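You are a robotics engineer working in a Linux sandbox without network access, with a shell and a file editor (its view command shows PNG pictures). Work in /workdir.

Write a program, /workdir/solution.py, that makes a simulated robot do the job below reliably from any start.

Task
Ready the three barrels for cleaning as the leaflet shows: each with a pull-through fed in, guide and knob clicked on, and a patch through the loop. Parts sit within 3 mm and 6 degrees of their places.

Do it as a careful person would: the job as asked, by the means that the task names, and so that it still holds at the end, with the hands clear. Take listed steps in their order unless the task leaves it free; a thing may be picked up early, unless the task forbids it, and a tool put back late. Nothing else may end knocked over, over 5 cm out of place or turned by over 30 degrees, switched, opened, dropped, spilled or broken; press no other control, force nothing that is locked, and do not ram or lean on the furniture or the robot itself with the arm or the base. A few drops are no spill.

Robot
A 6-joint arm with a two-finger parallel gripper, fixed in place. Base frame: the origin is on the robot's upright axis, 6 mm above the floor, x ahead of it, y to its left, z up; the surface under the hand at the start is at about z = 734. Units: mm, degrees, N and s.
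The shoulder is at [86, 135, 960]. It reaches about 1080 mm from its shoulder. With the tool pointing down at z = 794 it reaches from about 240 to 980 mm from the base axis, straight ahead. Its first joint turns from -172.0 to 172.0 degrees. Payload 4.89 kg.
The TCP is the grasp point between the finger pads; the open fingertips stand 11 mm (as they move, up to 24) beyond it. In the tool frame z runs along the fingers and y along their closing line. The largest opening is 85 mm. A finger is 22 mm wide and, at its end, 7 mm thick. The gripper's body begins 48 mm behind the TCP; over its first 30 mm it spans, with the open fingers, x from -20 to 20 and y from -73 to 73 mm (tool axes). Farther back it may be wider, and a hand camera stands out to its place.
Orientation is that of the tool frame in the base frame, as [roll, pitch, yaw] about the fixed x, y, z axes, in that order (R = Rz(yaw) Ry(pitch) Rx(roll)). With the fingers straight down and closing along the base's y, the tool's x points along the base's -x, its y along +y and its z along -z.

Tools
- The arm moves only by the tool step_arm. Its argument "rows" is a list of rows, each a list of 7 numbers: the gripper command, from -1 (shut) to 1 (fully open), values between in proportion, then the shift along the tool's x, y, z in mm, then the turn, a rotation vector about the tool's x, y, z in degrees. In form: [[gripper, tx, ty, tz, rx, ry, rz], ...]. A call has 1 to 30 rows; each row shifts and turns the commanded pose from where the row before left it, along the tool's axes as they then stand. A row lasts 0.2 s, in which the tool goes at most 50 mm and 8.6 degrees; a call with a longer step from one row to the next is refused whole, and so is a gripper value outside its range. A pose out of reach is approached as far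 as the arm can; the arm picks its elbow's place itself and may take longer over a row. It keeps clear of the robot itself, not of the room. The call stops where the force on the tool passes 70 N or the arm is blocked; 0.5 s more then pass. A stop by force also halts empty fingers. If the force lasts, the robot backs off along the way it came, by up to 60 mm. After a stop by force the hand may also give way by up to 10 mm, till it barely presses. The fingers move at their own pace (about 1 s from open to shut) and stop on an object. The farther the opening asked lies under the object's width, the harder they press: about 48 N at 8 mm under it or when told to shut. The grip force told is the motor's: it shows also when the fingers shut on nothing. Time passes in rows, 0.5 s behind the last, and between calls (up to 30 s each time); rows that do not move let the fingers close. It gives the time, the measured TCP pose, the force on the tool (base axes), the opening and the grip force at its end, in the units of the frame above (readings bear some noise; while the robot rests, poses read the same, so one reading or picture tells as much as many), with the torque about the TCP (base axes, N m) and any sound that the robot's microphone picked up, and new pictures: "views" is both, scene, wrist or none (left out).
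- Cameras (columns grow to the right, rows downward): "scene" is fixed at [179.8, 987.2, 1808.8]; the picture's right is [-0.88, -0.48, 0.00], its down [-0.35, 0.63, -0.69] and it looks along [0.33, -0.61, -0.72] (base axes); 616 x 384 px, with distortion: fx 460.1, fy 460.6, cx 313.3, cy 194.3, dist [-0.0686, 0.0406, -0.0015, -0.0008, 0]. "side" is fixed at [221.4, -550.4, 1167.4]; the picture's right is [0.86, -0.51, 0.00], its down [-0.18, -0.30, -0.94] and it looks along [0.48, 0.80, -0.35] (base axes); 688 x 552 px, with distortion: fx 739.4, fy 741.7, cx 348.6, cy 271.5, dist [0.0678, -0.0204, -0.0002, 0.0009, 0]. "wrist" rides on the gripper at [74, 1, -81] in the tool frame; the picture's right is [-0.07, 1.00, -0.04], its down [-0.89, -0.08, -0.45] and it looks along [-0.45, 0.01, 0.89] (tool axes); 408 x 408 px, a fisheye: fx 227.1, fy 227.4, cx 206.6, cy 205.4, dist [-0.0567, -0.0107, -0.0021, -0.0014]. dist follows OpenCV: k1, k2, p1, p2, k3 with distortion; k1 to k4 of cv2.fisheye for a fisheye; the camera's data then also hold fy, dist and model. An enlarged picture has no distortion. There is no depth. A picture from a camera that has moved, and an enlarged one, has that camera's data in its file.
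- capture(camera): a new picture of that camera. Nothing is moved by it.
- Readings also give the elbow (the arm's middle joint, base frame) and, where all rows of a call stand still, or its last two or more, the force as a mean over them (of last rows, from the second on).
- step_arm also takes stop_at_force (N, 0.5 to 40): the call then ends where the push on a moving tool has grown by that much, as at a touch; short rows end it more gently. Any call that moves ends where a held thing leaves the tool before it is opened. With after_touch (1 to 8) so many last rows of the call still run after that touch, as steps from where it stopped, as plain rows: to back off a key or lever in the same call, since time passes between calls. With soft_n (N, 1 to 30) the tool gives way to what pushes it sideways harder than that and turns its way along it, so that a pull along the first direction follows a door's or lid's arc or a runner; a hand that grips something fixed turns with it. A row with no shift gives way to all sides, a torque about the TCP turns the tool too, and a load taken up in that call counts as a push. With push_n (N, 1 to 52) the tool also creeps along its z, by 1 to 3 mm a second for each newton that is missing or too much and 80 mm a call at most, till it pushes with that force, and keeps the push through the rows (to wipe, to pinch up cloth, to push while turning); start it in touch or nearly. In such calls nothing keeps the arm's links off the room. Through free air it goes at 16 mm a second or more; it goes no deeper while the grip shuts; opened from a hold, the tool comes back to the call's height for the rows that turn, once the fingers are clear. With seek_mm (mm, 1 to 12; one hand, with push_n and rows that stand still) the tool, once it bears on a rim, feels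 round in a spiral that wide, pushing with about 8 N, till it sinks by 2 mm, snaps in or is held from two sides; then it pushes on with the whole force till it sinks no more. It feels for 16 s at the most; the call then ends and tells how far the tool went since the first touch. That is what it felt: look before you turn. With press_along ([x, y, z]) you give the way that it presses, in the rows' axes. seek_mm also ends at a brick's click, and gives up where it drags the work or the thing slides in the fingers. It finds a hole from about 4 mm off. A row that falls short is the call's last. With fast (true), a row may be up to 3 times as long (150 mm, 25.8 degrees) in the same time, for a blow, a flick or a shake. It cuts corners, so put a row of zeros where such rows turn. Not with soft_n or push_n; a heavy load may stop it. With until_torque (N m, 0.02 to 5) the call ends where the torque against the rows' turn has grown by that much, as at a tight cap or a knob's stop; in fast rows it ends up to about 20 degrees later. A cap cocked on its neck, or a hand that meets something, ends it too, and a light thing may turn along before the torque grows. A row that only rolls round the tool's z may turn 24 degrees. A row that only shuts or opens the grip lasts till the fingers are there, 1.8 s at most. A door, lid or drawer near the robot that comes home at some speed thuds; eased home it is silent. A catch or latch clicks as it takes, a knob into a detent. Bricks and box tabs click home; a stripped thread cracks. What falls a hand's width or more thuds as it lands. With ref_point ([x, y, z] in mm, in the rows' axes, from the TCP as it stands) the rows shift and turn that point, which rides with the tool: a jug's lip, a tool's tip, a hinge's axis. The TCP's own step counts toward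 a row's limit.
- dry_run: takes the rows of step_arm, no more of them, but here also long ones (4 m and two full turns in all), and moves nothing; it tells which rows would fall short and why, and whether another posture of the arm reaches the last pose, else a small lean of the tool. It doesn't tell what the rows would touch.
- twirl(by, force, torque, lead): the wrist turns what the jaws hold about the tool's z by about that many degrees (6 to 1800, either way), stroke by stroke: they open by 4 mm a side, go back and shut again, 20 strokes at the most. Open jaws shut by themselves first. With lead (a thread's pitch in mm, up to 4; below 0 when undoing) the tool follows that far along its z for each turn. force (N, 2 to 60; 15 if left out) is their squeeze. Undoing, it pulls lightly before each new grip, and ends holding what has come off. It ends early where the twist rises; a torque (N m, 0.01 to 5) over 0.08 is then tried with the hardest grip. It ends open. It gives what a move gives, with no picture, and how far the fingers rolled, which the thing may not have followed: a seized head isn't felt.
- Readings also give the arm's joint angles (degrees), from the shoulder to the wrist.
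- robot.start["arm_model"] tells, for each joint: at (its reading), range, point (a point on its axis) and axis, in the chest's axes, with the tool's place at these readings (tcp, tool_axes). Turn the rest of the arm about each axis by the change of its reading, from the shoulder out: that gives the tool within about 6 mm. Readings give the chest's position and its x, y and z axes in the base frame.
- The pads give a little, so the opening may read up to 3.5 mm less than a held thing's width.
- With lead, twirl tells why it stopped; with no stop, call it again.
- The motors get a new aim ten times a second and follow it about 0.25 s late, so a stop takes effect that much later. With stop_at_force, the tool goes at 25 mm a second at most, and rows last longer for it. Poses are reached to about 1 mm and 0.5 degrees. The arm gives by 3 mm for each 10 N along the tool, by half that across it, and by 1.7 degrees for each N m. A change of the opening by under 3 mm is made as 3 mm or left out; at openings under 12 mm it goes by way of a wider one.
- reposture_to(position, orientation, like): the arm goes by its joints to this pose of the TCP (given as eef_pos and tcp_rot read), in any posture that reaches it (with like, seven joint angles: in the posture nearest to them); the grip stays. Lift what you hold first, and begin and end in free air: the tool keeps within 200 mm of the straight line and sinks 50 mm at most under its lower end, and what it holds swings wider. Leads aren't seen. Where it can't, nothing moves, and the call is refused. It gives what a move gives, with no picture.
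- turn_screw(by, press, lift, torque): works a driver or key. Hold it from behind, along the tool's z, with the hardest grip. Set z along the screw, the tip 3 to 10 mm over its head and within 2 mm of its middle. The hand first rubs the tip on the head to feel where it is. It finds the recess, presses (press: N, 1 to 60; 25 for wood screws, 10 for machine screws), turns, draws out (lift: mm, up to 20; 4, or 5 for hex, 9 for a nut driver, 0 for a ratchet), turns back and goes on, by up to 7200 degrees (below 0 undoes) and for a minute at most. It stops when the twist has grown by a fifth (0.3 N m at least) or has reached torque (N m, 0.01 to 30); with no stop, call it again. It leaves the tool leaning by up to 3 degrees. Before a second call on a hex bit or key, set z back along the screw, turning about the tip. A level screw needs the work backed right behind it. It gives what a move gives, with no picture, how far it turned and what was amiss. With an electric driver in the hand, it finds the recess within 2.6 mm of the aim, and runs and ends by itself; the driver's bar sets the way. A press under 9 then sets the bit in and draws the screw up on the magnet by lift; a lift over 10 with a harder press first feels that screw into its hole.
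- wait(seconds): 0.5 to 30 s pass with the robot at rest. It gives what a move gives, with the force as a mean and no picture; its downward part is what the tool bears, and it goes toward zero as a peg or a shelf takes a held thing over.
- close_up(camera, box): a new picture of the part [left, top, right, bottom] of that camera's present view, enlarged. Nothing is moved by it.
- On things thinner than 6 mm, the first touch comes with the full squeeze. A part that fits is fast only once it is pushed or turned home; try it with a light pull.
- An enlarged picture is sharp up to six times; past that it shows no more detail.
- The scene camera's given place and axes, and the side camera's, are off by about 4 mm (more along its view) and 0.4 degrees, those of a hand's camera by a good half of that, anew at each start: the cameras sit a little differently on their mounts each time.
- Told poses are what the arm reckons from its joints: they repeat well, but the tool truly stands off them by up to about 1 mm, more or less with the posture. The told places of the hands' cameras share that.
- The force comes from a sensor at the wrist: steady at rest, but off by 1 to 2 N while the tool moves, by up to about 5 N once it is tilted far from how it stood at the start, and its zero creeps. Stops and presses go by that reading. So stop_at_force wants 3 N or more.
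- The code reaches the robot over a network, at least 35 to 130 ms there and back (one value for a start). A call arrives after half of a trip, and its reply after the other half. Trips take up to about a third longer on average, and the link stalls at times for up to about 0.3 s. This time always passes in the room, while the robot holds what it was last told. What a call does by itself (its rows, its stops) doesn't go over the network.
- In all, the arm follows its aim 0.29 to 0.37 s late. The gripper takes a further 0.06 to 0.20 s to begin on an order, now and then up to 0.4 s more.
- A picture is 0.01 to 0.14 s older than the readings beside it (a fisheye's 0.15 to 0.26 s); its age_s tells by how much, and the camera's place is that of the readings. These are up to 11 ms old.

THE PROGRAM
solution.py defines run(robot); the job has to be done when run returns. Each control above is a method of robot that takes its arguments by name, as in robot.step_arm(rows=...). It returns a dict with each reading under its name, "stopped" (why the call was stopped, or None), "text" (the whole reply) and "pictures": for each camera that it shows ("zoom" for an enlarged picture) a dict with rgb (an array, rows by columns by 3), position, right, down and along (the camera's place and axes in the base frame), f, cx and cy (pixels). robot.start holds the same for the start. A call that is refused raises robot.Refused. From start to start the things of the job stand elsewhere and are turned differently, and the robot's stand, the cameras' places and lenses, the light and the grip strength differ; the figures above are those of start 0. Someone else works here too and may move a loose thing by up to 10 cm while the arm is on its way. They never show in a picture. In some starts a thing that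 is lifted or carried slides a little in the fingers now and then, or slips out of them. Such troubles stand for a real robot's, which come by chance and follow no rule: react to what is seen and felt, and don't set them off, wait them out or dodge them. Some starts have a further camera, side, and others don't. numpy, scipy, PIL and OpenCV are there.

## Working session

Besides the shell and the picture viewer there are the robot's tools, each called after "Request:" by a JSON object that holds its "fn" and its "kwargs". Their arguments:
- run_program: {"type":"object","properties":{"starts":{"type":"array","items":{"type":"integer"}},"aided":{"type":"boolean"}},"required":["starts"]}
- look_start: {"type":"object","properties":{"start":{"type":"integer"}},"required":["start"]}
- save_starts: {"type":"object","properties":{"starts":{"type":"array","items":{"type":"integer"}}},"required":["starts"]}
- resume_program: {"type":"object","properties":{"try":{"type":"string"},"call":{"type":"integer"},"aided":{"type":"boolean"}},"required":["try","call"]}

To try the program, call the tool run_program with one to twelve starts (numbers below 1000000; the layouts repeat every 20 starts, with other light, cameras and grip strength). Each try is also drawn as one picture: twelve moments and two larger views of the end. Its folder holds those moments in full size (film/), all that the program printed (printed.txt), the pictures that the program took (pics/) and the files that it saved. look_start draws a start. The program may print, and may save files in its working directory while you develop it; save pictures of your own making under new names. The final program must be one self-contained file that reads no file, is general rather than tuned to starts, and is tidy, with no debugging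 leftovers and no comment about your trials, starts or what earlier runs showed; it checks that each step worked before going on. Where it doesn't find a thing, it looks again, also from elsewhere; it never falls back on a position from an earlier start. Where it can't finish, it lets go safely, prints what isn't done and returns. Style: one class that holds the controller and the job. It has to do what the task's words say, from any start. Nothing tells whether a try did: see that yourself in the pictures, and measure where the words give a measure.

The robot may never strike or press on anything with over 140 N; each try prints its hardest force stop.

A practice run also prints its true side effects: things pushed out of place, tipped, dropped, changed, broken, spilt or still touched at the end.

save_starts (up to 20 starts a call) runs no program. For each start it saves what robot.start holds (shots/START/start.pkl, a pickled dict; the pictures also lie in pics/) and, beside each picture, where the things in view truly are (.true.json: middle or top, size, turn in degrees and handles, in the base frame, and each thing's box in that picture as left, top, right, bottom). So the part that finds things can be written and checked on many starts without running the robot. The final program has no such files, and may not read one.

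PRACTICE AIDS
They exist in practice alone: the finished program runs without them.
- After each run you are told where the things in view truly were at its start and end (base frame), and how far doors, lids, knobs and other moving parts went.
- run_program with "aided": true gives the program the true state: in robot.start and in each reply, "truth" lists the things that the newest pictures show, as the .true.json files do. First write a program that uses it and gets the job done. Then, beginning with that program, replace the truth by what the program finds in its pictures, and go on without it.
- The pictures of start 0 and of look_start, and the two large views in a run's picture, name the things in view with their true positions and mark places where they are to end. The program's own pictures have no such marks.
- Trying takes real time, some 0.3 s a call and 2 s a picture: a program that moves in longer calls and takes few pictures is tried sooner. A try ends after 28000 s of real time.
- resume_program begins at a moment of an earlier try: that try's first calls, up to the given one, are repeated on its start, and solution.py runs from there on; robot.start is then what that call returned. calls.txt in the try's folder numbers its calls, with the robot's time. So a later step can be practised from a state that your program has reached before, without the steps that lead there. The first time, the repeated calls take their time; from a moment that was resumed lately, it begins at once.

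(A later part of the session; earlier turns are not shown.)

```bash
cd /workdir && cat src/c_search.py src/d_arm.py
```

```text
# ---------------------------------------------------------------- searching

def filled(image, size):
    """The image with dips of less than that size filled in. What was not seen stays so."""
    return cv2.morphologyEx(np.nan_to_num(image), cv2.MORPH_CLOSE, np.ones((size, size))) + 0 * image


def greenness(r, g, b):
    return np.clip(np.log(g / r), 0, 0.5)


def darkness(r, g, b):
    return -np.log(np.maximum(r, g))


def steeliness(r, g, b):
    """Darkness that is neither brown nor green, with narrow highlights filled in."""
    return filled(darkness(r, g, b) + 1.5 * np.minimum(np.log(b / np.maximum(r, g)), 0.05), 5)


def whiteness(r, g, b):
    return np.log(np.minimum(r, b))


def yellowness(r, g, b):
    """How much more yellow a colour is than the wooden racks, which make up most of what is yellowish."""
    yellow = 0.4 * (np.minimum(r, 1.4 * g) + g) - b
    wood = np.percentile(yellow[yellow > 5], 60) if (yellow > 5).any() else 0
    return np.log(np.maximum(yellow - min(wood, 45), 0) + 30)


def blueness(r, g, b):
    return np.clip(np.log(b / np.maximum(r, 0.9 * g)) - 0.03, 0, 0.1) * (g > 0.8 * np.nanmedian(g))


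def novelty(change):
    """How large a change of tone is, leaving out what spreads as wide as a change of exposure or a large shadow."""
    wide = cv2.medianBlur(np.clip(np.nan_to_num(change) * 200 + 128, 0, 255).astype(np.uint8), 51)
    return filled(np.minimum(norm(change - (wide.astype(np.float32) - 128) / 200, axis=2), 0.3), 9)


# For each kind: what makes it stand out, then each length and width that it may have from above, with its height.
LOOKS = {
    'stand': (greenness, (346, 146, 12)),
    'barrel': (steeliness, (200, 14, 29)),
    'pull-through': (darkness, (236, 4, 23)),
    'guide': (whiteness, (31, 22, 20)),
    'knob': (yellowness, (33, 22, 20)),
    'patch': (blueness, (14, 14, 36), (52, 9, 8)),
}
# How a part may come to lie: the height of its middle over the table, and its pitch and yaw.
POSTURES = {
    'barrel': [(11, 0, 0), *product(range(20, 60, 9), (0, 9, -9), [0])],
    'pull-through': [(3, 0, 0), *product(range(12, 60, 10), (0, 5, -5), [0])],
    'guide': [(15, 90, 0), (25, 90, 0), (32, 0, 0), *product((11, 21), [0], range(0, 180, 45))],
    'knob': [(16, 90, 0), (26, 90, 0), (32, 0, 0), *product((11, 21), [0], range(0, 180, 45))],
    'patch': [(26, 90, 0), (35, 90, 0)] + [(height, pitch, yaw) for yaw in range(0, 360, 45)
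                                           for height, pitch in ((8, 0), (18, 25), (30, 65))],
}
CELL = 1.5


def plan_view(views, points):
    """The tone at each of a grid of points, from the nearest view that shows it, and where that was taken from."""
    tone, eyes = np.full(points.shape, np.nan, np.float32), np.full(points.shape, 1e6)
    for view in views:
        pixels, eye = project(view, points), view.camera[:3, 3]
        better = within(view, pixels, 1) & (norm(points - eye, axis=2) < norm(points - eyes, axis=2))
        tone[better], eyes[better] = sample(view.tone, pixels)[better], eye
    return tone, eyes


def bars(image, length, width):
    """For each cell: how well a bar of that size (in cells) stands out there from all its sides, and its heading."""
    rows, columns = image.shape
    length, width, rim = int(length) | 1, int(width) | 1, int(np.clip(width / 4, 3, 7)) | 1
    best, headings = np.zeros_like(image), np.zeros_like(image)
    for degrees in np.arange(0, 180, min(30 * np.clip(width, 7, 35) / length, 10)):
        rotation = turn(Z * -degrees)[:2, :2]
        size = np.abs(rotation) @ (columns, rows)
        warp = np.column_stack([rotation, (size - rotation @ (columns, rows)) / 2])
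        level = cv2.warpAffine(image, warp, size.astype(int), borderValue=np.nan)
        unseen = np.isnan(level)
        inside = cv2.blur(np.where(unseen, np.float32(-50), level), (length, width))
        level[unseen] = 50
        side, end = cv2.blur(level, (length, rim)), cv2.blur(level, (max(rim, length // 12) | 1, width))
        beside, beyond = (width + rim) // 2, (length + max(rim, length // 12)) // 2 + 1
        sides = inside - np.maximum(np.roll(side, beside, 0), np.roll(side, -beside, 0))
        ends = inside - np.maximum(np.roll(end, beyond, 1), np.roll(end, -beyond, 1))
        score = np.cbrt(np.maximum(sides, 0) ** 2 * np.maximum(ends, 0))
        score = cv2.warpAffine(score, warp, (columns, rows), flags=cv2.WARP_INVERSE_MAP | cv2.INTER_LINEAR)
        headings[score > best] = degrees
        best = np.maximum(best, score)
    return best, headings


def search(kind, views, white, low, high, table, scale, count, taken=None, earlier=None):
    """Rough poses of what looks like that kind between the corners low and high, the likeliest first.

    taken(rough) tells whether what shows there is accounted for already. Given earlier views, a thing stands out by
    being new at its place, whatever its colour.
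    """
    feature, *sizes = LOOKS[kind]
    x, y = np.meshgrid(np.arange(low[0], high[0], CELL), np.arange(low[1], high[1], CELL))
    found = []
    for length, width, height in sizes:
        points = np.dstack([x, y, np.full(x.shape, table + height)])
        tone, eyes = plan_view(views, points)
        if earlier:
            image, shadow = novelty(tone - plan_view(earlier, points)[0]), 13
        else:
            image, shadow = feature(*np.moveaxis(np.exp(tone - white).astype(np.float32), 2, 0)), 0
        score, headings = bars(image, (length * scale + shadow) / CELL, (width * scale + shadow) / CELL)
        scores = []
        while len(scores) < count and score.max() > 0.3 * max(scores, default=0):
            cell = np.unravel_index(score.argmax(), score.shape)
            sight = (eyes[cell] - points[cell]) / (eyes[cell] - points[cell])[2]
            axes = UPRIGHT if length == width else turn(Z * headings[cell])
            rough = changed(thing(kind, pose(points[cell], axes), scale), score=score.max(), sight=sight)
            if not (taken and taken(rough)):
                scores.append(rough.score)
                found.append(rough)
            spent = (np.array(cell[::-1], float), (1.7 * length / CELL, (width + 12) / CELL), float(headings[cell]))
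            cv2.fillConvexPoly(score, cv2.boxPoints(spent).astype(np.int32), 0)
    found.sort(key=lambda rough: -rough.score)
    return [changed(rough, score=rough.score / found[0].score) for rough in found[:count]]


def either_way(part):
    """The part as it is, and end for end if that looks other."""
    return [part] + [changed(part, pose=part.pose @ pose(axes=turn(Z * 180)))] * (part.kind != 'patch')


def postures(part, table):
    """The ways in which a fallen part's axis may lie on the line of sight along which it shows."""
    middle, ways = part.pose[:3, 3], []
    for height, pitch, yaw in POSTURES[part.kind]:
        axes = turn(Z * (heading_of(part.pose[:3, 0]) + yaw)) @ turn(Y * -pitch)
        ways.append(changed(part, pose=pose(middle + part.sight * (table + height - middle[2]), axes)))
    return ways


def lookalikes(part):
    """The poses that share the part's axis: rolled about it, shifted along it, and end for end."""
    rolls = {'barrel': range(45, 360, 45), 'pull-through': (22, -22, 45, -45)}.get(part.kind, ())
    changes = [pose(axes=turn(X * roll)) for roll in rolls]
    changes += [pose(X * x) for x in range(-40, 41, 10) if abs(x) < part.shape.high[0]]
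    return [way for change in changes for way in either_way(changed(part, pose=part.pose @ change))]


def axis_of(part):
    return apply(frame_of(part), np.linspace(part.shape.low * X, part.shape.high * X, 5))


def showing(views, part):
    return [view for view in views if within(view, project(view, axis_of(part)), 10).sum() >= 2]


def best_whole_fit(guesses, views, *doubt):
    """The best fit, where edges that lie outside all the views count as not matched."""
    parts = [fitted(guess, views, *doubt) for guess in guesses]
    for part in parts:
        part.match *= np.any([within(view, project(view, points_of(part))) for view in views], axis=0).mean()
    return max(parts, key=lambda part: part.match)


# ---------------------------------------------------------------- the arm and its grasps

SHOULDER = np.array([60, 0, 960])
DOWN = np.diag([1.0, -1, -1])


def arm_state(tool):
    """How far the arm is stretched at that tool pose, and the angles of its first and last joint."""
    wrist = tool[:3, 3] - 242 * tool[:3, 2] - SHOULDER
    swivel = heading_of(wrist) - np.degrees(np.arcsin(134 / max(norm(wrist[:2]), 134)))
    bend = unit(np.cross(heading(swivel + 90), tool[:3, 2]))
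    forearm = wrist + 100 * bend
    roll = np.degrees(np.arctan2(np.cross(bend, tool[:3, 0]) @ tool[:3, 2], bend @ tool[:3, 0]))
    return Record(stretch=np.hypot(forearm @ heading(swivel), forearm[2]), swivel=swivel, roll=roll)


def reachable(tool):
    state = arm_state(tool)
    return 250 < state.stretch < 803 and abs(state.roll) < 167


def within_reach(tool, pivot):
    """The pose, leant towards the robot and twisted about the pivot as little as it takes to reach it."""
    across = unit(np.cross(pivot - SHOULDER, Z))
    for lean in range(0, 50, 3):
        for twist in (0, 16, -16):
            candidate = swung(swung(tool, Z * twist, pivot), across * lean, pivot)
            if reachable(candidate):
                return candidate
    raise Mishap('a place is out of reach')


def workable(tool):
    """Whether the arm reaches the pose, and can come and go there."""
    return all(reachable(shifted(tool, by)) for by in (0 * Z, 70 * Z, 20 * tool[:3, 0], -20 * tool[:3, 0]))


def about_axis(axis, tool):
    """A tool pose given in the frame axis, rolled about that frame's x as little as it takes to reach it."""
    for degrees in sorted(range(-44, 45, 4), key=abs):
        if workable(rolled(axis, degrees) @ tool):
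            return rolled(axis, degrees) @ tool
    raise Mishap('a place on the stand is out of reach')


def lean_and_yaw(tool):
    lean = unit(np.cross(tool[:3, 2], Z)) * angle(-Z, tool[:3, 2])
    return lean, heading_of(turn(-lean) @ tool[:3, 0])


def path(start, goal, step):
    """Poses along the straight way to the goal, turning the way round that the wrist allows."""
    (lean, yaw), (end_lean, end_yaw) = lean_and_yaw(start), lean_and_yaw(goal)
    before, after = arm_state(start), arm_state(goal)
    by_joints = after.swivel - after.roll - before.swivel + before.roll
    sweep = by_joints + (end_yaw - yaw - by_joints + 180) % 360 - 180
    way = goal[:3, 3] - start[:3, 3]
    count = int(max(norm(way) / step, (abs(sweep) + norm(end_lean - lean)) / 8)) + 1
    return [pose(start[:3, 3] + t * way, turn(lean + t * (end_lean - lean)) @ turn(Z * (yaw + t * sweep)) @ DOWN)
            for t in np.arange(1, count + 1) / count]


def rolled(frame, degrees):
    return frame @ pose(axes=turn(X * degrees))


def roll_of(frame):
    return np.degrees(np.arctan2(frame[2, 1], frame[2, 2]))


def tilt_of(tools):
    return np.degrees(np.arccos(np.clip(-tools[..., 2, 2], -1, 1)))


def points_of(part):
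    return apply(frame_of(part), part.shape.edges[:, :3])


def centred(in_hand, grip):
    """A part's pose in the tool's frame once the pads have closed on the point grip of its axis."""
    axis, point = in_hand[:3, 0], apply(in_hand, X * grip)
    return shifted(swung(in_hand, np.degrees(np.cross(axis, unit(axis * (1, 0, 1)))), point), -Y * point[1])


ROLLS = np.array([rolled(np.eye(4), degrees) for degrees in range(0, 360, 4)])
PITCHES = (0, 10, -10, 20, -20, 35, -35, 45, -45, 55, -55, 80, -80, 90, -90)
```

```bash
cd /workdir && sed -n 1,360p src/e_job.py
```

```text
# ---------------------------------------------------------------- the job

# For each part, in the leaflet's order: where along its axis and from which sides it may be gripped, how far the
# fingertips go past that point, its width there, the opening that holds it, its place in its lane, and the likely
# errors (shift, swing) of a rough pose from the search, for a part as it is laid out and for one that has been upset.
BORE = pose((0, 0, 44.7), turn(Y * -0.5))
PARTS = {
    'barrel': Record(grips=(25, 0, -25), sides=(0,), depth=6, width=14, squeeze=0, place=BORE @ pose((-17.1, 0, 0)),
                     doubt=((5, 1.5, 2), (1.5, 0.5, 1.5)), upset=((6, 5, 4), (12, 2, 3))),
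    'guide': Record(grips=(1,), sides=(0, 180), depth=4.8, width=22.5, squeeze=0, place=BORE @ pose((86.3, 0, 0)),
                    doubt=(2.5, (0, 1, 8)), upset=(4, (0, 12, 15))),
    'pull-through': Record(grips=(-35, -12, 12), sides=(180,), depth=6, width=3, squeeze=0, place=BORE @ pose((-9.5, 0, -1)),
                           doubt=((5, 1, 1.5), (20, 0.2, 0.6)), upset=((8, 3, 4), (25, 1.5, 1))),
    'knob': Record(grips=(0,), sides=(0,), depth=4.8, width=22.5, squeeze=0, place=BORE @ pose((-150, 0, -1)),
                   doubt=(2.5, (0, 1, 8)), upset=(4, (0, 12, 15))),
    'patch': Record(grips=(17,), sides=(0, 180), depth=6, width=9, squeeze=5.5, place=pose((CUP_X, 0, 45.3), UPRIGHT),
                    doubt=(3, (0, 2, 2)), upset=(4, (0, 12, 12))),
}
ROUGH_TABLE, RACK_TOP = 734, 9
MOST_TRIES = 14
WORK_LOW, WORK_HIGH = (400, -360), (1060, 830)
SURE_MATCH, GOOD_MATCH, FAIR_MATCH = 0.68, 0.52, 0.42
NUDGES = 0.9 * np.array([(0, 0), (0, 1), (0, -1), (1, 0), (-1, 0), (0, 2), (0, -2)])
ROD, ROD_OPENING = 'pull-through', 15
FINGER_ROOM = 8.6
WEAVE = ((-11, 0.2, -1.4), (-3, 0.2, 1.7), (3, -0.4, -0.6))
# How a barrel can rest aslant in the mouth of a pocket: its roll, and the offset and height of its axis there.
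CRADLES = ((45, 6.9, 46.5), (60, 6.7, 45.4), (90, 4, 46.3), (120, 4, 50))


class Mishap(Exception):
    """A step went wrong; a new attempt may mend it."""


def holds_of(part, anyhow):
    """The ways to hold a part, but for the roll about its axis.

    To be moved anyhow, it may be held gently anywhere along its length, and a short one also askew or by its ends.
    """
    spec, half = PARTS[part.kind], -part.shape.low[0] - 1
    grips, sides = ((0, *np.linspace(-half, half, 10) * 0.93), (0, 180)) if anyhow else (spec.grips, spec.sides)
    width, length = spec.width * part.scale, 2 * half * part.scale
    for grip, side, pitch in product(grips, sides, PITCHES):
        yield Record(at=pose(X * grip * part.scale, turn(Y * pitch) @ turn(Z * side) @ DOWN), skew=0,
                     width=width, squeeze=max(spec.squeeze, anyhow * (width - 4)), depth=spec.depth,
                     cost=min(abs(grip - grips[0]) / 2, 20 + abs(grip) / 20))
    for aside, side, pitch in product((0, 8, -8), range(0, 360, 30), (0, 12, -12) if anyhow and half < 30 else ()):
        straight, skew = np.abs(heading(side)[:2])
        if side % 180:
            yield Record(at=pose(axes=turn(Y * pitch) @ turn(Z * side) @ DOWN) @ pose(X * aside), skew=skew,
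                         width=skew * length + straight * width, squeeze=(width if side % 90 else length) - 4,
                         depth=spec.depth - 4 * skew ** 6, cost=abs(aside) / 2 + 30 * straight ** 0.3)


class Job:
    def __init__(self, robot):
        self.robot = robot
        self.read(robot.start)
        self.opening = 85
        self.lens = robot.start['pictures']['wrist']
        self.mount = inv(self.tool) @ camera_of(self.lens)
        self.stand = None
        self.white = np.zeros(3)
        self.survey_shifts = cycle((0, 0, -60, 30))
        self.first_views = None
        self.false_sightings = []
        self.loose = []
        self.placed = {}
        self.done = set()
        self.laid_out = []
        self.held = None
        self.step = None
        self.tries = Counter()
        self.clicked = set()
        self.shaken = False

    # ------------------------------------------------------------ what is known

    @property
    def scale(self):
        return self.stand.scale

    @property
    def table(self):
        return self.stand.pose[2, 3] if self.stand else ROUGH_TABLE

    @property
    def snapped(self):
        return self.step in self.clicked

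    def on_stand(self, *point):
        return apply(frame_of(self.stand), point)

    def lanes(self):
        """The lanes in the order of work: the farthest first, so that the hand need not reach over finished ones."""
        return sorted(LANES, key=lambda lane: -norm(self.on_stand(0, lane, 0) - SHOULDER))

    def carried(self, tool):
        return changed(self.held, pose=tool @ self.held.in_hand)

    def things(self):
        return ([self.stand] if self.stand else []) + self.loose + list(self.placed.values())

    def goal(self, kind, lane):
        """A part's place. What lines up with a bore follows the barrel, which has some play in the stand."""
        def nominal(name):
            place = PARTS[name].place
            return self.stand.pose @ pose((place[:3, 3] + Y * lane) * self.scale, place[:3, :3])

        if kind in ('barrel', 'patch'):
            return nominal(kind)
        return self.placed['barrel', lane].pose @ inv(nominal('barrel')) @ nominal(kind)

    def bore(self, lane, x):
        """The frame on the axis of a lane's barrel, at the stand's x."""
        return self.placed['barrel', lane].pose @ pose(X * (x - PARTS['barrel'].place[0, 3]) * self.scale)

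    def error_of(self, kind, lane):
        """A placed part's pose in the frame of its goal."""
        return inv(self.goal(kind, lane)) @ self.placed[kind, lane].pose

    # ------------------------------------------------------------ moving

    def read(self, reply):
        self.tool = pose(reply['eef_pos'], Rotation.from_euler('xyz', reply['tcp_rot'], degrees=True).as_matrix())
        self.width = reply['grip_width']
        self.gripping = self.width > 1.2 and reply['grip_force'] > 1
        self.force = np.array(reply.get('mean force', reply['force']))

    def move(self, *goals, step=40, rest=0, touch=None):
        """Through the goals, from the measured pose. Tells whether a touch of that many newtons ended it early."""
        poses = [self.tool]
        for goal in goals:
            poses += path(poses[-1], goal, step)
        poses += poses[-1:] * rest
        steps = [inv(before) @ after for before, after in zip(poses, poses[1:])]
        rows = np.array([[self.opening / 42.5 - 1, *by[:3, 3], *turn_vector(by[:3, :3])] for by in steps]).tolist()
        for first in range(0, len(rows), 30):
            reply = self.robot.step_arm(rows=rows[first:first + 30], **({'stop_at_force': touch} if touch else {}))
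            self.read(reply)
            if any(sound in reply['text'] for sound in ('snap', 'click')):
                self.clicked.add(self.step)
            if reply['stopped']:
                if touch and 'force' in reply['stopped']:
                    return True
                raise Mishap(reply['stopped'])
        return False

    def settle(self, goal):
        """To the goal, making up for what the joints' friction leaves undone."""
        for _ in range(3):
            self.move(goal, step=15, rest=1)
            if norm(self.tool[:3, 3] - goal[:3, 3]) < 0.5:
                break

    def set_fingers(self, opening):
        self.opening = opening
        self.move(rest=3)

    def press(self, force, limit):
        """Creep along the fingers, no farther than the limit, till they bear with that force. Tells whether they do."""
        self.move(rest=3)
        start, free = self.tool, self.force
        for _ in range(20):
            missing = force - (free - self.force) @ start[:3, 2]
            if missing < 0.6 or (inv(start) @ self.tool)[2, 3] > limit:
                break
            self.move(self.tool @ pose(Z * np.clip(0.4 * missing, 0.6, 1)), rest=3)
        return missing < 0.6

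    def lifted(self, tool):
        """The pose, raised so far that the hand and what it holds pass over everything."""
        moving = [hand(tool, self.opening)] + ([self.carried(tool)] if self.held else [])
        lowest = min(points_of(part)[:, 2].min() for part in moving)
        highest = max([points_of(other)[:, 2].max() for other in self.things()] + [self.table + 65])
        return shifted(tool, Z * max(highest + 14 - lowest, 0))

    def travel(self, goal, opening=None):
        """Up, across, and to the goal or to the lowest safe place over it."""
        up = self.lifted(self.tool)
        if up[2, 3] > self.tool[2, 3] + 3:
            self.move(up, step=25)
        if opening is not None:
            self.opening = opening
        self.move(self.lifted(goal), rest=2 if self.held or abs(self.width - self.opening) < 3 else 5)

    def descend(self, tool, spare=0):
        """Bring the open fingers to a pose along their own line, or till they touch with that much to spare."""
        free = self.force
        if not self.move(tool @ pose(-Z * 40), tool, step=8, touch=8):
            self.settle(tool @ pose(-Z * 1.5 * ((free - self.force) @ tool[:3, 2] > 4)))
        elif (inv(self.tool) @ tool)[2, 3] < spare:
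            self.move(self.tool @ pose(-Z * 2))
        else:
            self.move(tool @ pose(-Z * 45), step=15)
            raise Mishap('the fingers met something on their way')

    # ------------------------------------------------------------ seeing

    def look(self, points, margin):
        """An enlarged picture of the points and about that many millimetres around them."""
        lens, local = self.lens, apply(inv(self.tool @ self.mount), np.reshape(points, (-1, 3)))
        off_axis = np.arccos(unit(local)[:, 2:])
        radius = lens['f'] * off_axis * np.polyval([*lens['dist'][::-1], 1], off_axis ** 2)
        pixels = (lens['cx'], lens['cy']) + radius * unit(local[:, :2])
        half = np.ptp(pixels, axis=0).max() / 2 + lens['f'] * np.arctan(margin / norm(local, axis=1).mean())
        half, middle = int(np.clip(half, 30, 125)), (pixels.min(0) + pixels.max(0)) / 2
        column, row = np.clip(middle, half, np.array(lens['rgb'].shape[1::-1]) - half).astype(int).tolist()
        reply = self.robot.close_up(camera='wrist', box=[column - half, row - half, column + half, row + half])
        blockers = [hand(self.tool, self.width), *self.things()] + ([self.carried(self.tool)] if self.held else [])
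        return view_of(reply['pictures']['zoom'], self.tool @ self.mount, blockers)

    def look_along(self, part):
        """Enlarged pictures of those stretches of a part that are before the camera."""
        low, high = part.shape.low[0], part.shape.high[0]
        count = int((high - low) / 110) + 1
        centres = apply(frame_of(part), np.outer(low + (np.arange(count) + 0.5) * (high - low) / count, X))
        return [self.look(centre, (high - low) / count / 2 + 15) for centre in centres
                if angle(apply(inv(self.tool @ self.mount), centre), Z) < 44]

    def face(self, point, azimuth, tilt, distance):
        """Bring the camera to look at a point from that side, tilted so far from overhead."""
        axes = turn(Z * azimuth) @ DOWN
        eye = point + distance * turn(Z * azimuth) @ turn(Y * tilt) @ Z
        self.travel(within_reach(pose(eye - axes @ self.mount[:3, 3], axes), point), None if self.held else 85)

    def overview(self, x, y):
        point = np.array([x, y, self.table])
        self.face(point, 180, 11, 420)
        return self.look(point, 190)

    def survey(self):
        """Pictures of the whole work area, each time from other places."""
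        shift = next(self.survey_shifts)
        across = np.arange(-170, 650, 195) + shift
        return [self.overview(x, y) for x, row in ((620 + shift, across), (840 + shift, across[::-1])) for y in row]

    def find_stand(self):
        for _ in range(3):
            views = self.survey()
            for rough in search('stand', views, self.white, WORK_LOW, WORK_HIGH, self.table, 1, 3):
                rough.pose = shifted(rough.pose, -Z * PLATE_TOP)
                stand = best_fit([changed(way, scale=scale) for way in either_way(rough) for scale in (0.93, 1.03)],
                                 showing(views, rough), 6, (0, 0, 3), 0.04)
                if stand.match > GOOD_MATCH:
                    self.stand = stand
                    return views
        raise Mishap('the stand is not to be seen')

    def calibrate(self):
        """Measure how the camera sits on the hand, the stand's place and scale, and the colour of the light."""
        views, yaw = [], heading_of(self.stand.pose[:3, 0])
        inward = yaw + 90 * np.sign((SHOULDER - self.stand.pose[:3, 3]) @ self.stand.pose[:3, 1])
        for x, azimuth in ((95, yaw), (-20, inward), (95, yaw + 180)):
            self.face(self.on_stand(x, 0, 25), azimuth, 20, 210)
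            views.append(self.look(self.on_stand(x, 0, 25), 85))

        def stand_at(by):
            return changed(self.stand, pose=self.stand.pose @ pose(by[:3], turn(Z * by[3])), scale=self.scale + by[4])

        def mount_at(by):
            return pose(self.mount[:3, 3] + (by[5], by[6], 0), self.mount[:3, :3] @ turn(by[7:10]))

        by, match = fit(lambda by: [(stand_at(by), view)
                                    for view in wobbled(views, by[10:], inv(self.mount) @ mount_at(by))],
                        [3, 3, 4, 0.7, 0.012, 3, 3, 0.3, 0.3, 0.3, *[0.04] * 6])
        self.stand, self.mount = stand_at(by), mount_at(by)
        self.set_fingers(30)
        view = changed(self.look(apply(self.tool, (11, 0, 6)), 33), blockers=[])
        marks = best_fit([pads(self.tool @ pose(Z * z), self.width) for z in range(-8, 9, 2)], [view], (0.2, 0.3, 2), 0)
        if min(match, marks.match) < SURE_MATCH:
            raise Mishap('the camera could not be calibrated')
        depth = (inv(self.tool) @ marks.pose)[2, 3]
        self.mount, self.stand.pose = shifted(self.mount, -Z * depth), shifted(self.stand.pose, Z * depth)
        view = self.look(self.on_stand(POCKET_X, 0, 36), 75)
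        rims = [self.on_stand(POCKET_X + x, lane + y, 36) for lane in LANES for x in range(-18, 19, 3) for y in (-13, 13)]
        grey = np.median(sample(view.tone, project(view, [rims]))[0], axis=0)
        self.white = grey - grey.mean()

    def accounted_for(self, rough):
        """Whether the lines of sight to a rough pose meet a known part, or what stands on the stand's plate."""
        heights = np.arange(0, 80, 2)
        lines = axis_of(rough)[1:4, None] + np.outer(self.table + heights - rough.pose[2, 3], rough.sight)
        parts = [part for part in self.things()[1:] if (part.kind, rough.kind) != (ROD, 'barrel')]
        gaps = np.minimum(clearance(parts, lines).min(1), clearance([self.stand], lines[:, heights > 17]).min(1))
        return np.median(gaps) < 3

    def recognise(self, guess, views, shift, upset=True):
        """The part as the views show it: about as the guess has it, or else upset in any way that it may lie."""
        spec = PARTS[guess.kind]
        part = best_whole_fit(either_way(guess), views, shift, spec.doubt[1])
        if upset and part.match < SURE_MATCH:
            core = cropped(guess, norm(guess.shape.edges[:, 1:3], axis=1) < spec.width / 2 + 1)
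            fallen = changed(best_whole_fit(postures(core, self.table), views, *spec.upset), shape=guess.shape)
            for _ in range(2):
                fallen = best_whole_fit(lookalikes(fallen), views, (4, 1.5, 1.5), spec.upset[1] * np.array([1, 0.4, 0.4]))
            if fallen.match > part.match + 0.06:
                return fallen
        return part

    def sightings(self, kind, views):
        """Rough poses of what has the colour of that kind, and of what has turned up since the first survey."""
        def not_new(rough):
            return self.accounted_for(rough) or clearance(self.laid_out, rough.pose[None, :3, 3])[0] < 3

        scene = kind, views, self.white, WORK_LOW, WORK_HIGH, self.table, self.scale
        new = search(*scene, 6, not_new, self.first_views) if self.first_views else []
        return search(*scene, 10, self.accounted_for) + new

    def take_stock(self, kinds, views, rank=0):
        """Add the parts of these kinds which the views show best to the loose ones, till three of each are known."""
        def wanted():
            return sum(other.kind == kind for other in self.things()) < len(LANES)

        def seen_twice(part):
            return len(showing(views, part)) > 1

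        def merit(part):
            misses = sum(norm(part.pose[:2, 3] - spot[:2]) < part.shape.high[0] for spot in self.false_sightings)
            return part.match * part.score ** 0.3 * 0.8 ** misses * (1.15 if seen_twice(part) else 1)

        for (upset, least), kind in product(((False, SURE_MATCH - 0.04), (True, GOOD_MATCH)), kinds):
            if wanted() and (upset or not self.first_views):
                parts = [self.recognise(rough, showing(views, rough), PARTS[kind].doubt[0], upset)
                         for rough in self.sightings(kind, views)]
                DEV.cands.append(parts)
                for part in sorted(parts, key=merit, reverse=True):
                    if wanted() and part.match > least and not self.known_already(part):
                        likely = seen_twice(part) and part.match > SURE_MATCH
                        sure = likely and part.match > SURE_MATCH + 0.05
                        self.loose.append(changed(part, sure=sure, rank=rank if likely else 1))

    def known_already(self, part):
        """Whether a part would lie where something else is."""
        return clearance(self.things(), part.pose[None, :3, 3])[0] < PARTS[part.kind].width / 4

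    def inspect(self, part, least=GOOD_MATCH, afar=False):
        """The part as measured from two sides, or None if it is not there. A doubtful sight gets a second round."""
        for aside in (0, 25):
            middle, views = part.pose[:3, 3], []
            if afar or part.kind in ('barrel', 'patch'):
                tilt, azimuths = 26, heading_of(SHOULDER - middle) + np.array([-50, 50])
            elif part.kind == ROD:
                tilt, azimuths = 22, heading_of(part.pose[:3, 0]) + np.array([-90, 90])
            else:
                tilt, azimuths = 34, heading_of(part.pose[:3, 0]) + np.array([0, 180])
            for azimuth in sorted(azimuths + aside, key=lambda azimuth: angle(heading(azimuth), self.tool[:3, 0])):
                self.face(middle, azimuth, tilt, 440 if afar else 230)
                views += self.look_along(part)
            seen = self.recognise(part, views, 2.5)
            if seen.match > SURE_MATCH or seen.match < 0.35:
                break
            part = seen if seen.match > GOOD_MATCH else part
        return changed(seen, views=views, sure=True) if seen.match > least else None

    def find(self, kind):
        """A loose part of that kind, freshly measured. What is not where it was is looked for all over.
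```

```bash
cd /workdir && sed -n 361,700p src/e_job.py
```

```text
        A doubtful sighting may be a mere picture on something tall, so it is first checked from afar.
        """
        self.false_sightings = []
        for _ in range(4):
            known = [part for part in self.loose if part.kind == kind]
            if known:
                expected = min(known, key=lambda part: (part.rank, norm(part.pose[:3, 3] - SHOULDER)))
                self.loose = [part for part in self.loose if part is not expected]
                least = GOOD_MATCH if kind == 'patch' else SURE_MATCH - 0.05
                part = expected if expected.sure else self.inspect(expected, least - 0.03, afar=True)
                part = part and self.inspect(part, least)
                if part and not self.known_already(part):
                    return part
                self.false_sightings.append(expected.pose[:3, 3])
            self.take_stock([kind], self.survey(), -1)
        self.tries[self.step] += 4
        raise Mishap(f'no {kind} is to be seen')

    def move_stand(self, stand):
        for part in self.placed.values():
            part.pose = stand.pose @ inv(self.stand.pose) @ part.pose
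        self.stand = stand

    def follow_stand(self, lane, x):
        """Measure the stand and a lane's barrel anew from where the hand is. Tells whether the stand was there."""
        view = self.look(self.on_stand(x, lane / 2, 30), 70)
        guesses = [changed(self.stand, pose=self.stand.pose @ pose(X * drag)) for drag in (0, -8, 8)]
        stand = best_fit(guesses, [view], (2, 1.5, 0), (0, 0, 0.4))
        if stand.match < FAIR_MATCH:
            return False
        self.move_stand(stand)
        if ('barrel', lane) in self.placed:
            barrel = changed(self.placed['barrel', lane], pose=self.goal('barrel', lane))
            barrel = fitted(barrel, [view], (0.4, 0.4, 0), (0, 0, 0.15), wobble=0)
            if barrel.match > GOOD_MATCH:
                self.placed['barrel', lane] = barrel
        return True

    def find_stand_again(self):
        middle = self.stand.pose[:2, 3]
        views = [self.overview(*self.on_stand(x, 0, 0)[:2]) for x in (-130, 130)]
        guesses = [self.stand]
        for rough in search('stand', views, self.white, middle - 330, middle + 330, self.table, self.scale, 3):
            guesses += [changed(self.stand, pose=shifted(way.pose, -Z * PLATE_TOP)) for way in either_way(rough)
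                        if way.pose[:3, 0] @ self.stand.pose[:3, 0] > 0]
        views = [changed(view, blockers=view.blockers[:1]) for view in views]
        self.move_stand(best_fit(guesses, views, (7, 7, 0), (0, 0, 3)))

    def check_lane(self, lane, x, axes, opening=None):
        """Look at a lane from just over its point x, with the tool's axes as they will stand there."""
        for _ in range(3):
            point = self.on_stand(x, lane, 35)
            self.travel(within_reach(pose(point - axes @ (45, 0, 95), axes), point), opening)
            if self.follow_stand(lane, x):
                return
            self.find_stand_again()
        raise Mishap('the stand is not to be seen')

    def see_rod(self, lane, low, high, offsets, rolls=(0,)):
        """Measure a lane's pull-through by its stretch from low to high. Tells whether that was to be seen."""
        rod, along = self.placed[ROD, lane], self.error_of(ROD, lane)[0, 3]
        piece = cropped(rod, (rod.shape.edges[:, 0] > low) & (rod.shape.edges[:, 0] < high))
        guesses = [changed(piece, pose=rolled(self.goal(ROD, lane) @ pose(X * (along + offset)), roll))
                   for offset in offsets for roll in rolls]
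        view = self.look(np.vstack([points_of(guess) for guess in guesses]), 8)
        seen = best_fit(guesses, [view], (1.5, 0.7, 0.2), (12 * (len(rolls) > 1), 0, 0), 0, 0.02)
        if seen.match > 0.45:
            rod.pose = seen.pose
        return seen.match > 0.45

    def see_tip(self, lane):
        return self.see_rod(lane, TIP_X - 1, NECK_X + 20, np.arange(-3, 13, 3))

    def see_neck(self, lane):
        """How much of the dark rod shows between the muzzle and its brass tip."""
        rod, muzzle = self.placed[ROD, lane], self.bore(lane, MUZZLE_X)
        lengths = np.arange(-2, 30, 0.1)
        line = apply(muzzle, np.outer(-lengths, X) - Z)
        view = self.look(line, 8)
        across = unit(np.cross(muzzle[:3, 0], view.camera[:3, 3] - line[0]))
        tone = sample(view.tone, project(view, [line + by * across for by in (-1, -0.5, 0, 0.5, 1)])) - self.white
        brass = np.median(tone[..., 0] - tone[..., 2], axis=0)
        neck = lengths[np.cumsum(np.clip(brass - 0.42, -0.2, 0.2)).argmin()]
        DEV.neck = view, apply(muzzle, (-neck, 0, -1)), brass
        rod.pose = muzzle @ pose((-neck - NECK_X * self.scale, 0, -1.2))
        return neck

    def see_loop(self, lane, offsets):
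        return self.see_rod(lane, CRIMP_X - 1, END_X + 1, offsets, range(-75, 90, 30))

    def see_held(self, in_hand, shift, swing):
        """Where and how well the held part is seen in the tool's frame, and whether that looks other than the given pose.

        Only its side towards the camera shows. The pads leave it free in their own plane only, and flatten a patch.
        """
        part, spec = changed(self.held, pose=self.tool @ in_hand), PARTS[self.held.kind]
        part = cropped(part, apply(inv(self.tool), points_of(part))[:, 0] > -18)
        view = self.look(points_of(part), 14)
        grip = apply(in_hand, X * part.grip)
        soft = spec.squeeze > 0
        girth = min((self.width - 0.5) / spec.width / self.scale, 1) if soft else 1

        def slid(by):
            return rolled(shifted(swung(in_hand, by[3:6], grip), by[:3]), by[6])

        def shown(by):
            return changed(part, pose=self.tool @ np.diag([1, girth + by[7], 1, 1]) @ slid(by))

        by, match = fit(lambda by: [(shown(by), view)],
                        [shift[0], 0.4, shift[1], 0.7, swing, 0.7, 4 * (part.kind == 'barrel'), 0.07 * soft])
        moved = match > 0 and outline_shift(shown(by * (np.arange(8) == 7)), shown(by), view) > 3.5
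        return Record(in_hand=slid(by), match=match, moved=moved)

    def follow_held(self, seen):
        if seen.match < FAIR_MATCH:
            raise Mishap(f'the {self.held.kind} is not in the fingers as it should be')
        self.held.in_hand = seen.in_hand

    def check_held(self, swing=4):
        """Follow any slide of the held part since it was last seen."""
        seen = self.see_held(self.held.in_hand, (0.5, 2.5), swing)
        if seen.moved or seen.match < FAIR_MATCH:
            self.follow_held(seen)
            self.held.slid = True

    # ------------------------------------------------------------ handling

    def room(self, tool, opening):
        """How much room the hand has at that pose; below zero if it can't get there and away."""
        return clearance(self.things(), points_of(hand(tool, opening)), 10).min() if workable(tool) else -1

    def tool_for(self, goal, in_hand, width, may_roll, room=0):
        """The most upright tool pose that brings a part of that width, held so, to its goal; None if there is none."""
        tools = goal @ (ROLLS if may_roll else ROLLS[:1]) @ inv(in_hand)
        cost = tilt_of(tools) - tools[:, :3, 0] @ self.tool[:3, 0]
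        for tool in tools[np.argsort(cost)]:
            if tilt_of(tool) < 60 and self.room(tool, width + 10) >= room:
                return tool
        return None

    def plan_grasp(self, part, goal, anyhow=False):
        """The grasp, as upright as reach and neighbours allow, that takes the part to its goal; None if there is none."""
        floor = min(self.table + 11, points_of(part)[:, 2].min() + 0.5)
        options = []
        for hold in holds_of(part, anyhow):
            tools, placing = part.pose @ ROLLS @ hold.at, tilt_of(goal @ ROLLS @ hold.at)
            placing = placing if part.kind == 'barrel' else placing.min()
            costs = hold.cost + tilt_of(tools) + placing - tools[:, :3, 0] @ self.tool[:3, 0]
            usable = np.maximum(tilt_of(tools), placing) < 60
            options += [(cost, hold, tool) for cost, tool in zip(costs[usable], tools[usable])]
        best = None
        for (cost, hold, tool), gap in product(sorted(options, key=lambda option: option[0]), (12, 7)):
            if best and cost > best.cost:
                break
            tool, opening = tool @ pose(Z * (hold.depth - fingertip(hold.width))), hold.width + gap
            depth = min(points_of(hand(tool, width))[:, 2].min() for width in (hold.width, opening))
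            back = max(floor - depth, 0) / -tool[2, 2]
            tool = tool @ pose(-Z * back)
            along = abs(tool[:3, 2] @ part.pose[:3, 0])
            bite = (hold.depth - back) * np.sqrt(max(1 - along ** 2, 0)) + 11 * along + 4 * hold.skew ** 6
            if bite < 0.5 or (tool @ self.mount)[2, 3] < floor + 55:
                continue
            room = self.room(tool, opening)
            cost += 4 * back + 4 * max(6 - room, 0) + 3 * (12 - gap)
            cost += sum(2 * max(20 - norm(fingertips(tool, opening) - spot, axis=1).min(), 0) for spot in part.bad_spots)
            if room > 0.5 and not (best and cost > best.cost):
                if self.tool_for(goal, inv(tool) @ part.pose, hold.width, part.kind != 'barrel', 1) is not None:
                    best = changed(hold, cost=cost, on_part=inv(part.pose) @ tool, opening=opening, back=back, bite=bite)
        return best

    def pick(self, part, grasp):
        """Take the part, with a last look from just over it, and lift it. Near the ground the fingers feel for that."""
        part.bad_spots += tuple(fingertips(part.pose @ grasp.on_part, grasp.opening))
        self.travel(part.pose @ grasp.on_part @ pose(-Z * 65), grasp.opening)
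        views = self.look_along(part)
        if views and fitted(part, views, 1, (2, 0.5, 0.5)).match < FAIR_MATCH:
            raise Mishap(f'the {part.kind} has moved')
        part = fitted(part, views + part.views, 0.7, (part.kind == 'barrel', 0.3, 0.5))
        tool = part.pose @ grasp.on_part
        if grasp.back > 3:
            self.descend(tool @ pose(-Z * 2.5))
            if self.press(3, grasp.back):
                self.move(self.tool @ pose(Z * (fingertip(grasp.opening) - fingertip(grasp.width) - 1.3)))
        else:
            self.descend(tool, 3.5 - grasp.back)
        self.set_fingers(grasp.squeeze)
        if self.width > grasp.width + 1:
            self.set_fingers(grasp.opening)
            self.move(self.tool @ pose(-Z * 2), rest=2)
            self.set_fingers(grasp.squeeze)
        if not (self.gripping and PARTS[part.kind].width * self.scale - 4 < self.width < grasp.width + 2):
            raise Mishap(f'the fingers missed the {part.kind}')
        self.held = changed(part, in_hand=inv(self.tool) @ part.pose, grip=grasp.at[0, 3], slid=False, bad_spots=())
        if not grasp.skew:
            in_hand = centred(self.held.in_hand, self.held.grip)
            still, pushed = (self.see_held(in_hand, *doubt) for doubt in (((0.5, 0.4), 0.25), ((4, 0.8), 4)))
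            self.follow_held(pushed if pushed.match > still.match + 0.15 else still)
        way_out = self.way_out()
        self.move(*(shifted(self.tool, way_out + Z * rise) for rise in (2, 25)[not way_out.any():]), step=8)

    def way_out(self):
        """The least shift along the ground from where the hand and its part rise without lifting another part."""
        def room(shift):
            others = self.things()[0 if shift.any() else 1:]
            way = (shift + np.outer(range(6, 36, 4), Z))[:, None]
            return min([clearance(others, points_of(part) + way, 1).min() for part in moving] +
                       [clearance(moving, points_of(other) - way, 3).min() - 2 for other in others])

        moving = self.carried(self.tool), hand(self.tool, self.width)
        shifts = [heading(degrees) * length for length in (3, 6, 10, 15) for degrees in range(0, 360, 45)]
        return 0 * X if room(0 * X) > 0 else max([0 * X] + shifts, key=room)

    def release(self):
        """Open the fingers a little, and draw them off the part."""
        part, self.held = self.carried(self.tool), None
        self.set_fingers(self.width + 12)
        self.move(self.tool @ pose(-Z * 30), step=15)
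        return part

    def aim(self, goal):
        """The tool pose that brings the held part to the goal."""
        tool = self.tool_for(goal, self.held.in_hand, self.width, self.held.kind != 'barrel')
        if tool is None:
            raise Mishap(f'the {self.held.kind} cannot be put in place as it is held')
        return tool

    def lower(self, goal, over, nudges=NUDGES):
        """Lower the held part to its goal, feeling about where it lands too high. Tells whether it got there."""
        self.travel(self.aim(goal))
        self.check_held()
        self.move(shifted(self.aim(goal), Z * (over + 4)), step=8, rest=2, touch=6)
        for nudge in nudges:
            self.check_held()
            tool = shifted(self.aim(goal), axes_along(np.cross(self.tool[:3, 1], Z))[:, :2] @ nudge)
            self.settle(shifted(tool, Z * over))
            if not self.move(shifted(tool, Z * 2), step=3, touch=6):
                self.move(shifted(self.tool, Z * (tool[2, 3] - self.tool[2, 3])), step=1, rest=2, touch=6)
            self.check_held(swing=0)
            if self.carried(self.tool).pose[2, 3] < goal[2, 3] + 3:
                return True
            self.move(shifted(self.tool, Z * (tool[2, 3] + over - self.tool[2, 3])), step=8)
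        return False

    def set_down(self, place):
        """Leave the held part at a place off the stand, or else where it came from, lowering it till it bears."""
        tool = self.tool_for(place, self.held.in_hand, self.width, self.held.kind != 'barrel')
        if tool is None:
            tool = self.held.pose @ inv(self.held.in_hand)
        self.travel(tool)
        if not self.move(shifted(tool, Z * 8), step=8, touch=6):
            self.move(shifted(tool, -Z * 8), step=2, touch=5)
        self.loose.append(self.release())

    def astray(self, part):
        """Whether a part lies, or lay when it was taken, elsewhere than any was laid out."""
        return all(norm((part.pose - other.pose)[:3, 3]) > 5 for other in self.laid_out)

    def vacant(self, kind, *offsets):
        """The nearest free pose of those at which parts of a kind were laid out, or so far along their axes from them."""
        spots = [part.pose @ pose(X * offset) for part in self.laid_out if part.kind == kind for offset in offsets]
        if not spots:
            raise Mishap('no free place is known')
        spots.sort(key=lambda spot: norm(spot[:3, 3] - SHOULDER))
        return max(spots, key=lambda spot: clearance(self.things(), spot[None, :3, 3], 18 if kind == ROD else 32)[0])

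    def open_place(self, part):
        """Where a part is easy to grip: a long one on its own rack, a short one on the barrels', standing or lying."""
        if part.kind == 'barrel':
            return self.vacant('barrel', 0)
        if part.kind == ROD:
            place = self.vacant(ROD, 0)
        else:
            spot, standing = self.vacant('barrel', -20, 25), abs(part.pose[2, 0]) > 0.7
            height = self.table + RACK_TOP + (part.shape.high[0 if standing else 1] - 1) * self.scale
            place = pose((*spot[:2, 3], height), UPRIGHT if standing else axes_along(spot[:3, 0] * (1, 1, 0)))
        return place if place[:3, 0] @ part.pose[:3, 0] > 0 else place @ pose(axes=turn(Z * 180))

    def lay_open(self, part):
        """Move a part into the open, by any grasp that there is room for."""
        place = self.open_place(part)
        grasp = self.plan_grasp(part, place, anyhow=part.kind != 'barrel')
        if not grasp and part.kind == 'barrel':
            return self.right_barrel(part)
        if not grasp:
            raise Mishap(f'the {part.kind} lies where it cannot be gripped')
        self.pick(part, grasp)
        self.held.rank = -1
        self.set_down(place)

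    def right_barrel(self, barrel):
        """Rest a barrel aslant in the nearest pocket, where it lies on its side and one grip cannot turn it up."""
        lane, roll = self.lanes()[-1], abs(roll_of(barrel.pose))
        in_pocket = norm(barrel.pose[:3, 3] - self.goal('barrel', lane)[:3, 3]) < 15
        for (lean, offset, height), side in product(CRADLES, (1, -1)):
            block, fork = self.on_stand(POCKET_X, lane - side * offset, height), self.on_stand(FORK_X, lane, 44.2)
            rest = rolled(pose(block, axes_along(block - fork)), side * lean)
            rest = rest @ pose(X * (PARTS['barrel'].place[0, 3] - POCKET_X) * self.scale)
            grasp = self.plan_grasp(barrel, rest) if lean < roll + (-8 if in_pocket else 50) else None
            if grasp:
                self.pick(barrel, grasp)
                self.check_lane(lane, POCKET_X, self.aim(rest)[:3, :3])
                if not self.lower(rest, 16):
                    break
                return self.loose.append(changed(self.release(), rank=-1))
        raise Mishap('the barrel cannot be turned up')

    def fetch(self, kind, goal):
        """Pick up a part of that kind in such a way that it can be put at the goal.

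        One that lies awkwardly is laid better first; so is any, every other time, once a step has failed twice.
        """
        detour = self.tries[self.step] in range(3, MOST_TRIES, 2)
        for _ in range(5):
            part = self.find(kind)
            if kind == 'patch' and part.pose[2, 0] < 0:
                part.pose = part.pose @ pose(axes=turn(Z * 180))
            grasp = self.plan_grasp(part, goal)
            awkward = not grasp or grasp.bite < min(3.5, grasp.width - 2) or (detour and self.astray(part))
            detour = False
            try:
                if not awkward:
                    return self.pick(part, grasp)
                self.lay_open(part)
            except Mishap:
                if not self.held:
                    self.loose.append(changed(part, rank=max(part.rank, 0) + 1))
                raise
        raise Mishap(f'the {kind} does not come to lie so that it can be gripped')

    def line_up(self, goal, offset):
        """Bring the held part to stand so far along its axis from the goal, and give the tool pose for the goal."""
        way = goal[:3, 0] * offset
        self.travel(shifted(self.aim(goal), way))
        self.check_held()
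        if self.move(shifted(self.aim(goal), way + 4 * unit(way)), step=8, rest=2, touch=6):
            raise Mishap(f'the {self.held.kind} met something on the way down')
        self.check_held()
        tool = self.aim(goal)
        self.settle(shifted(tool, way))
        return tool
```

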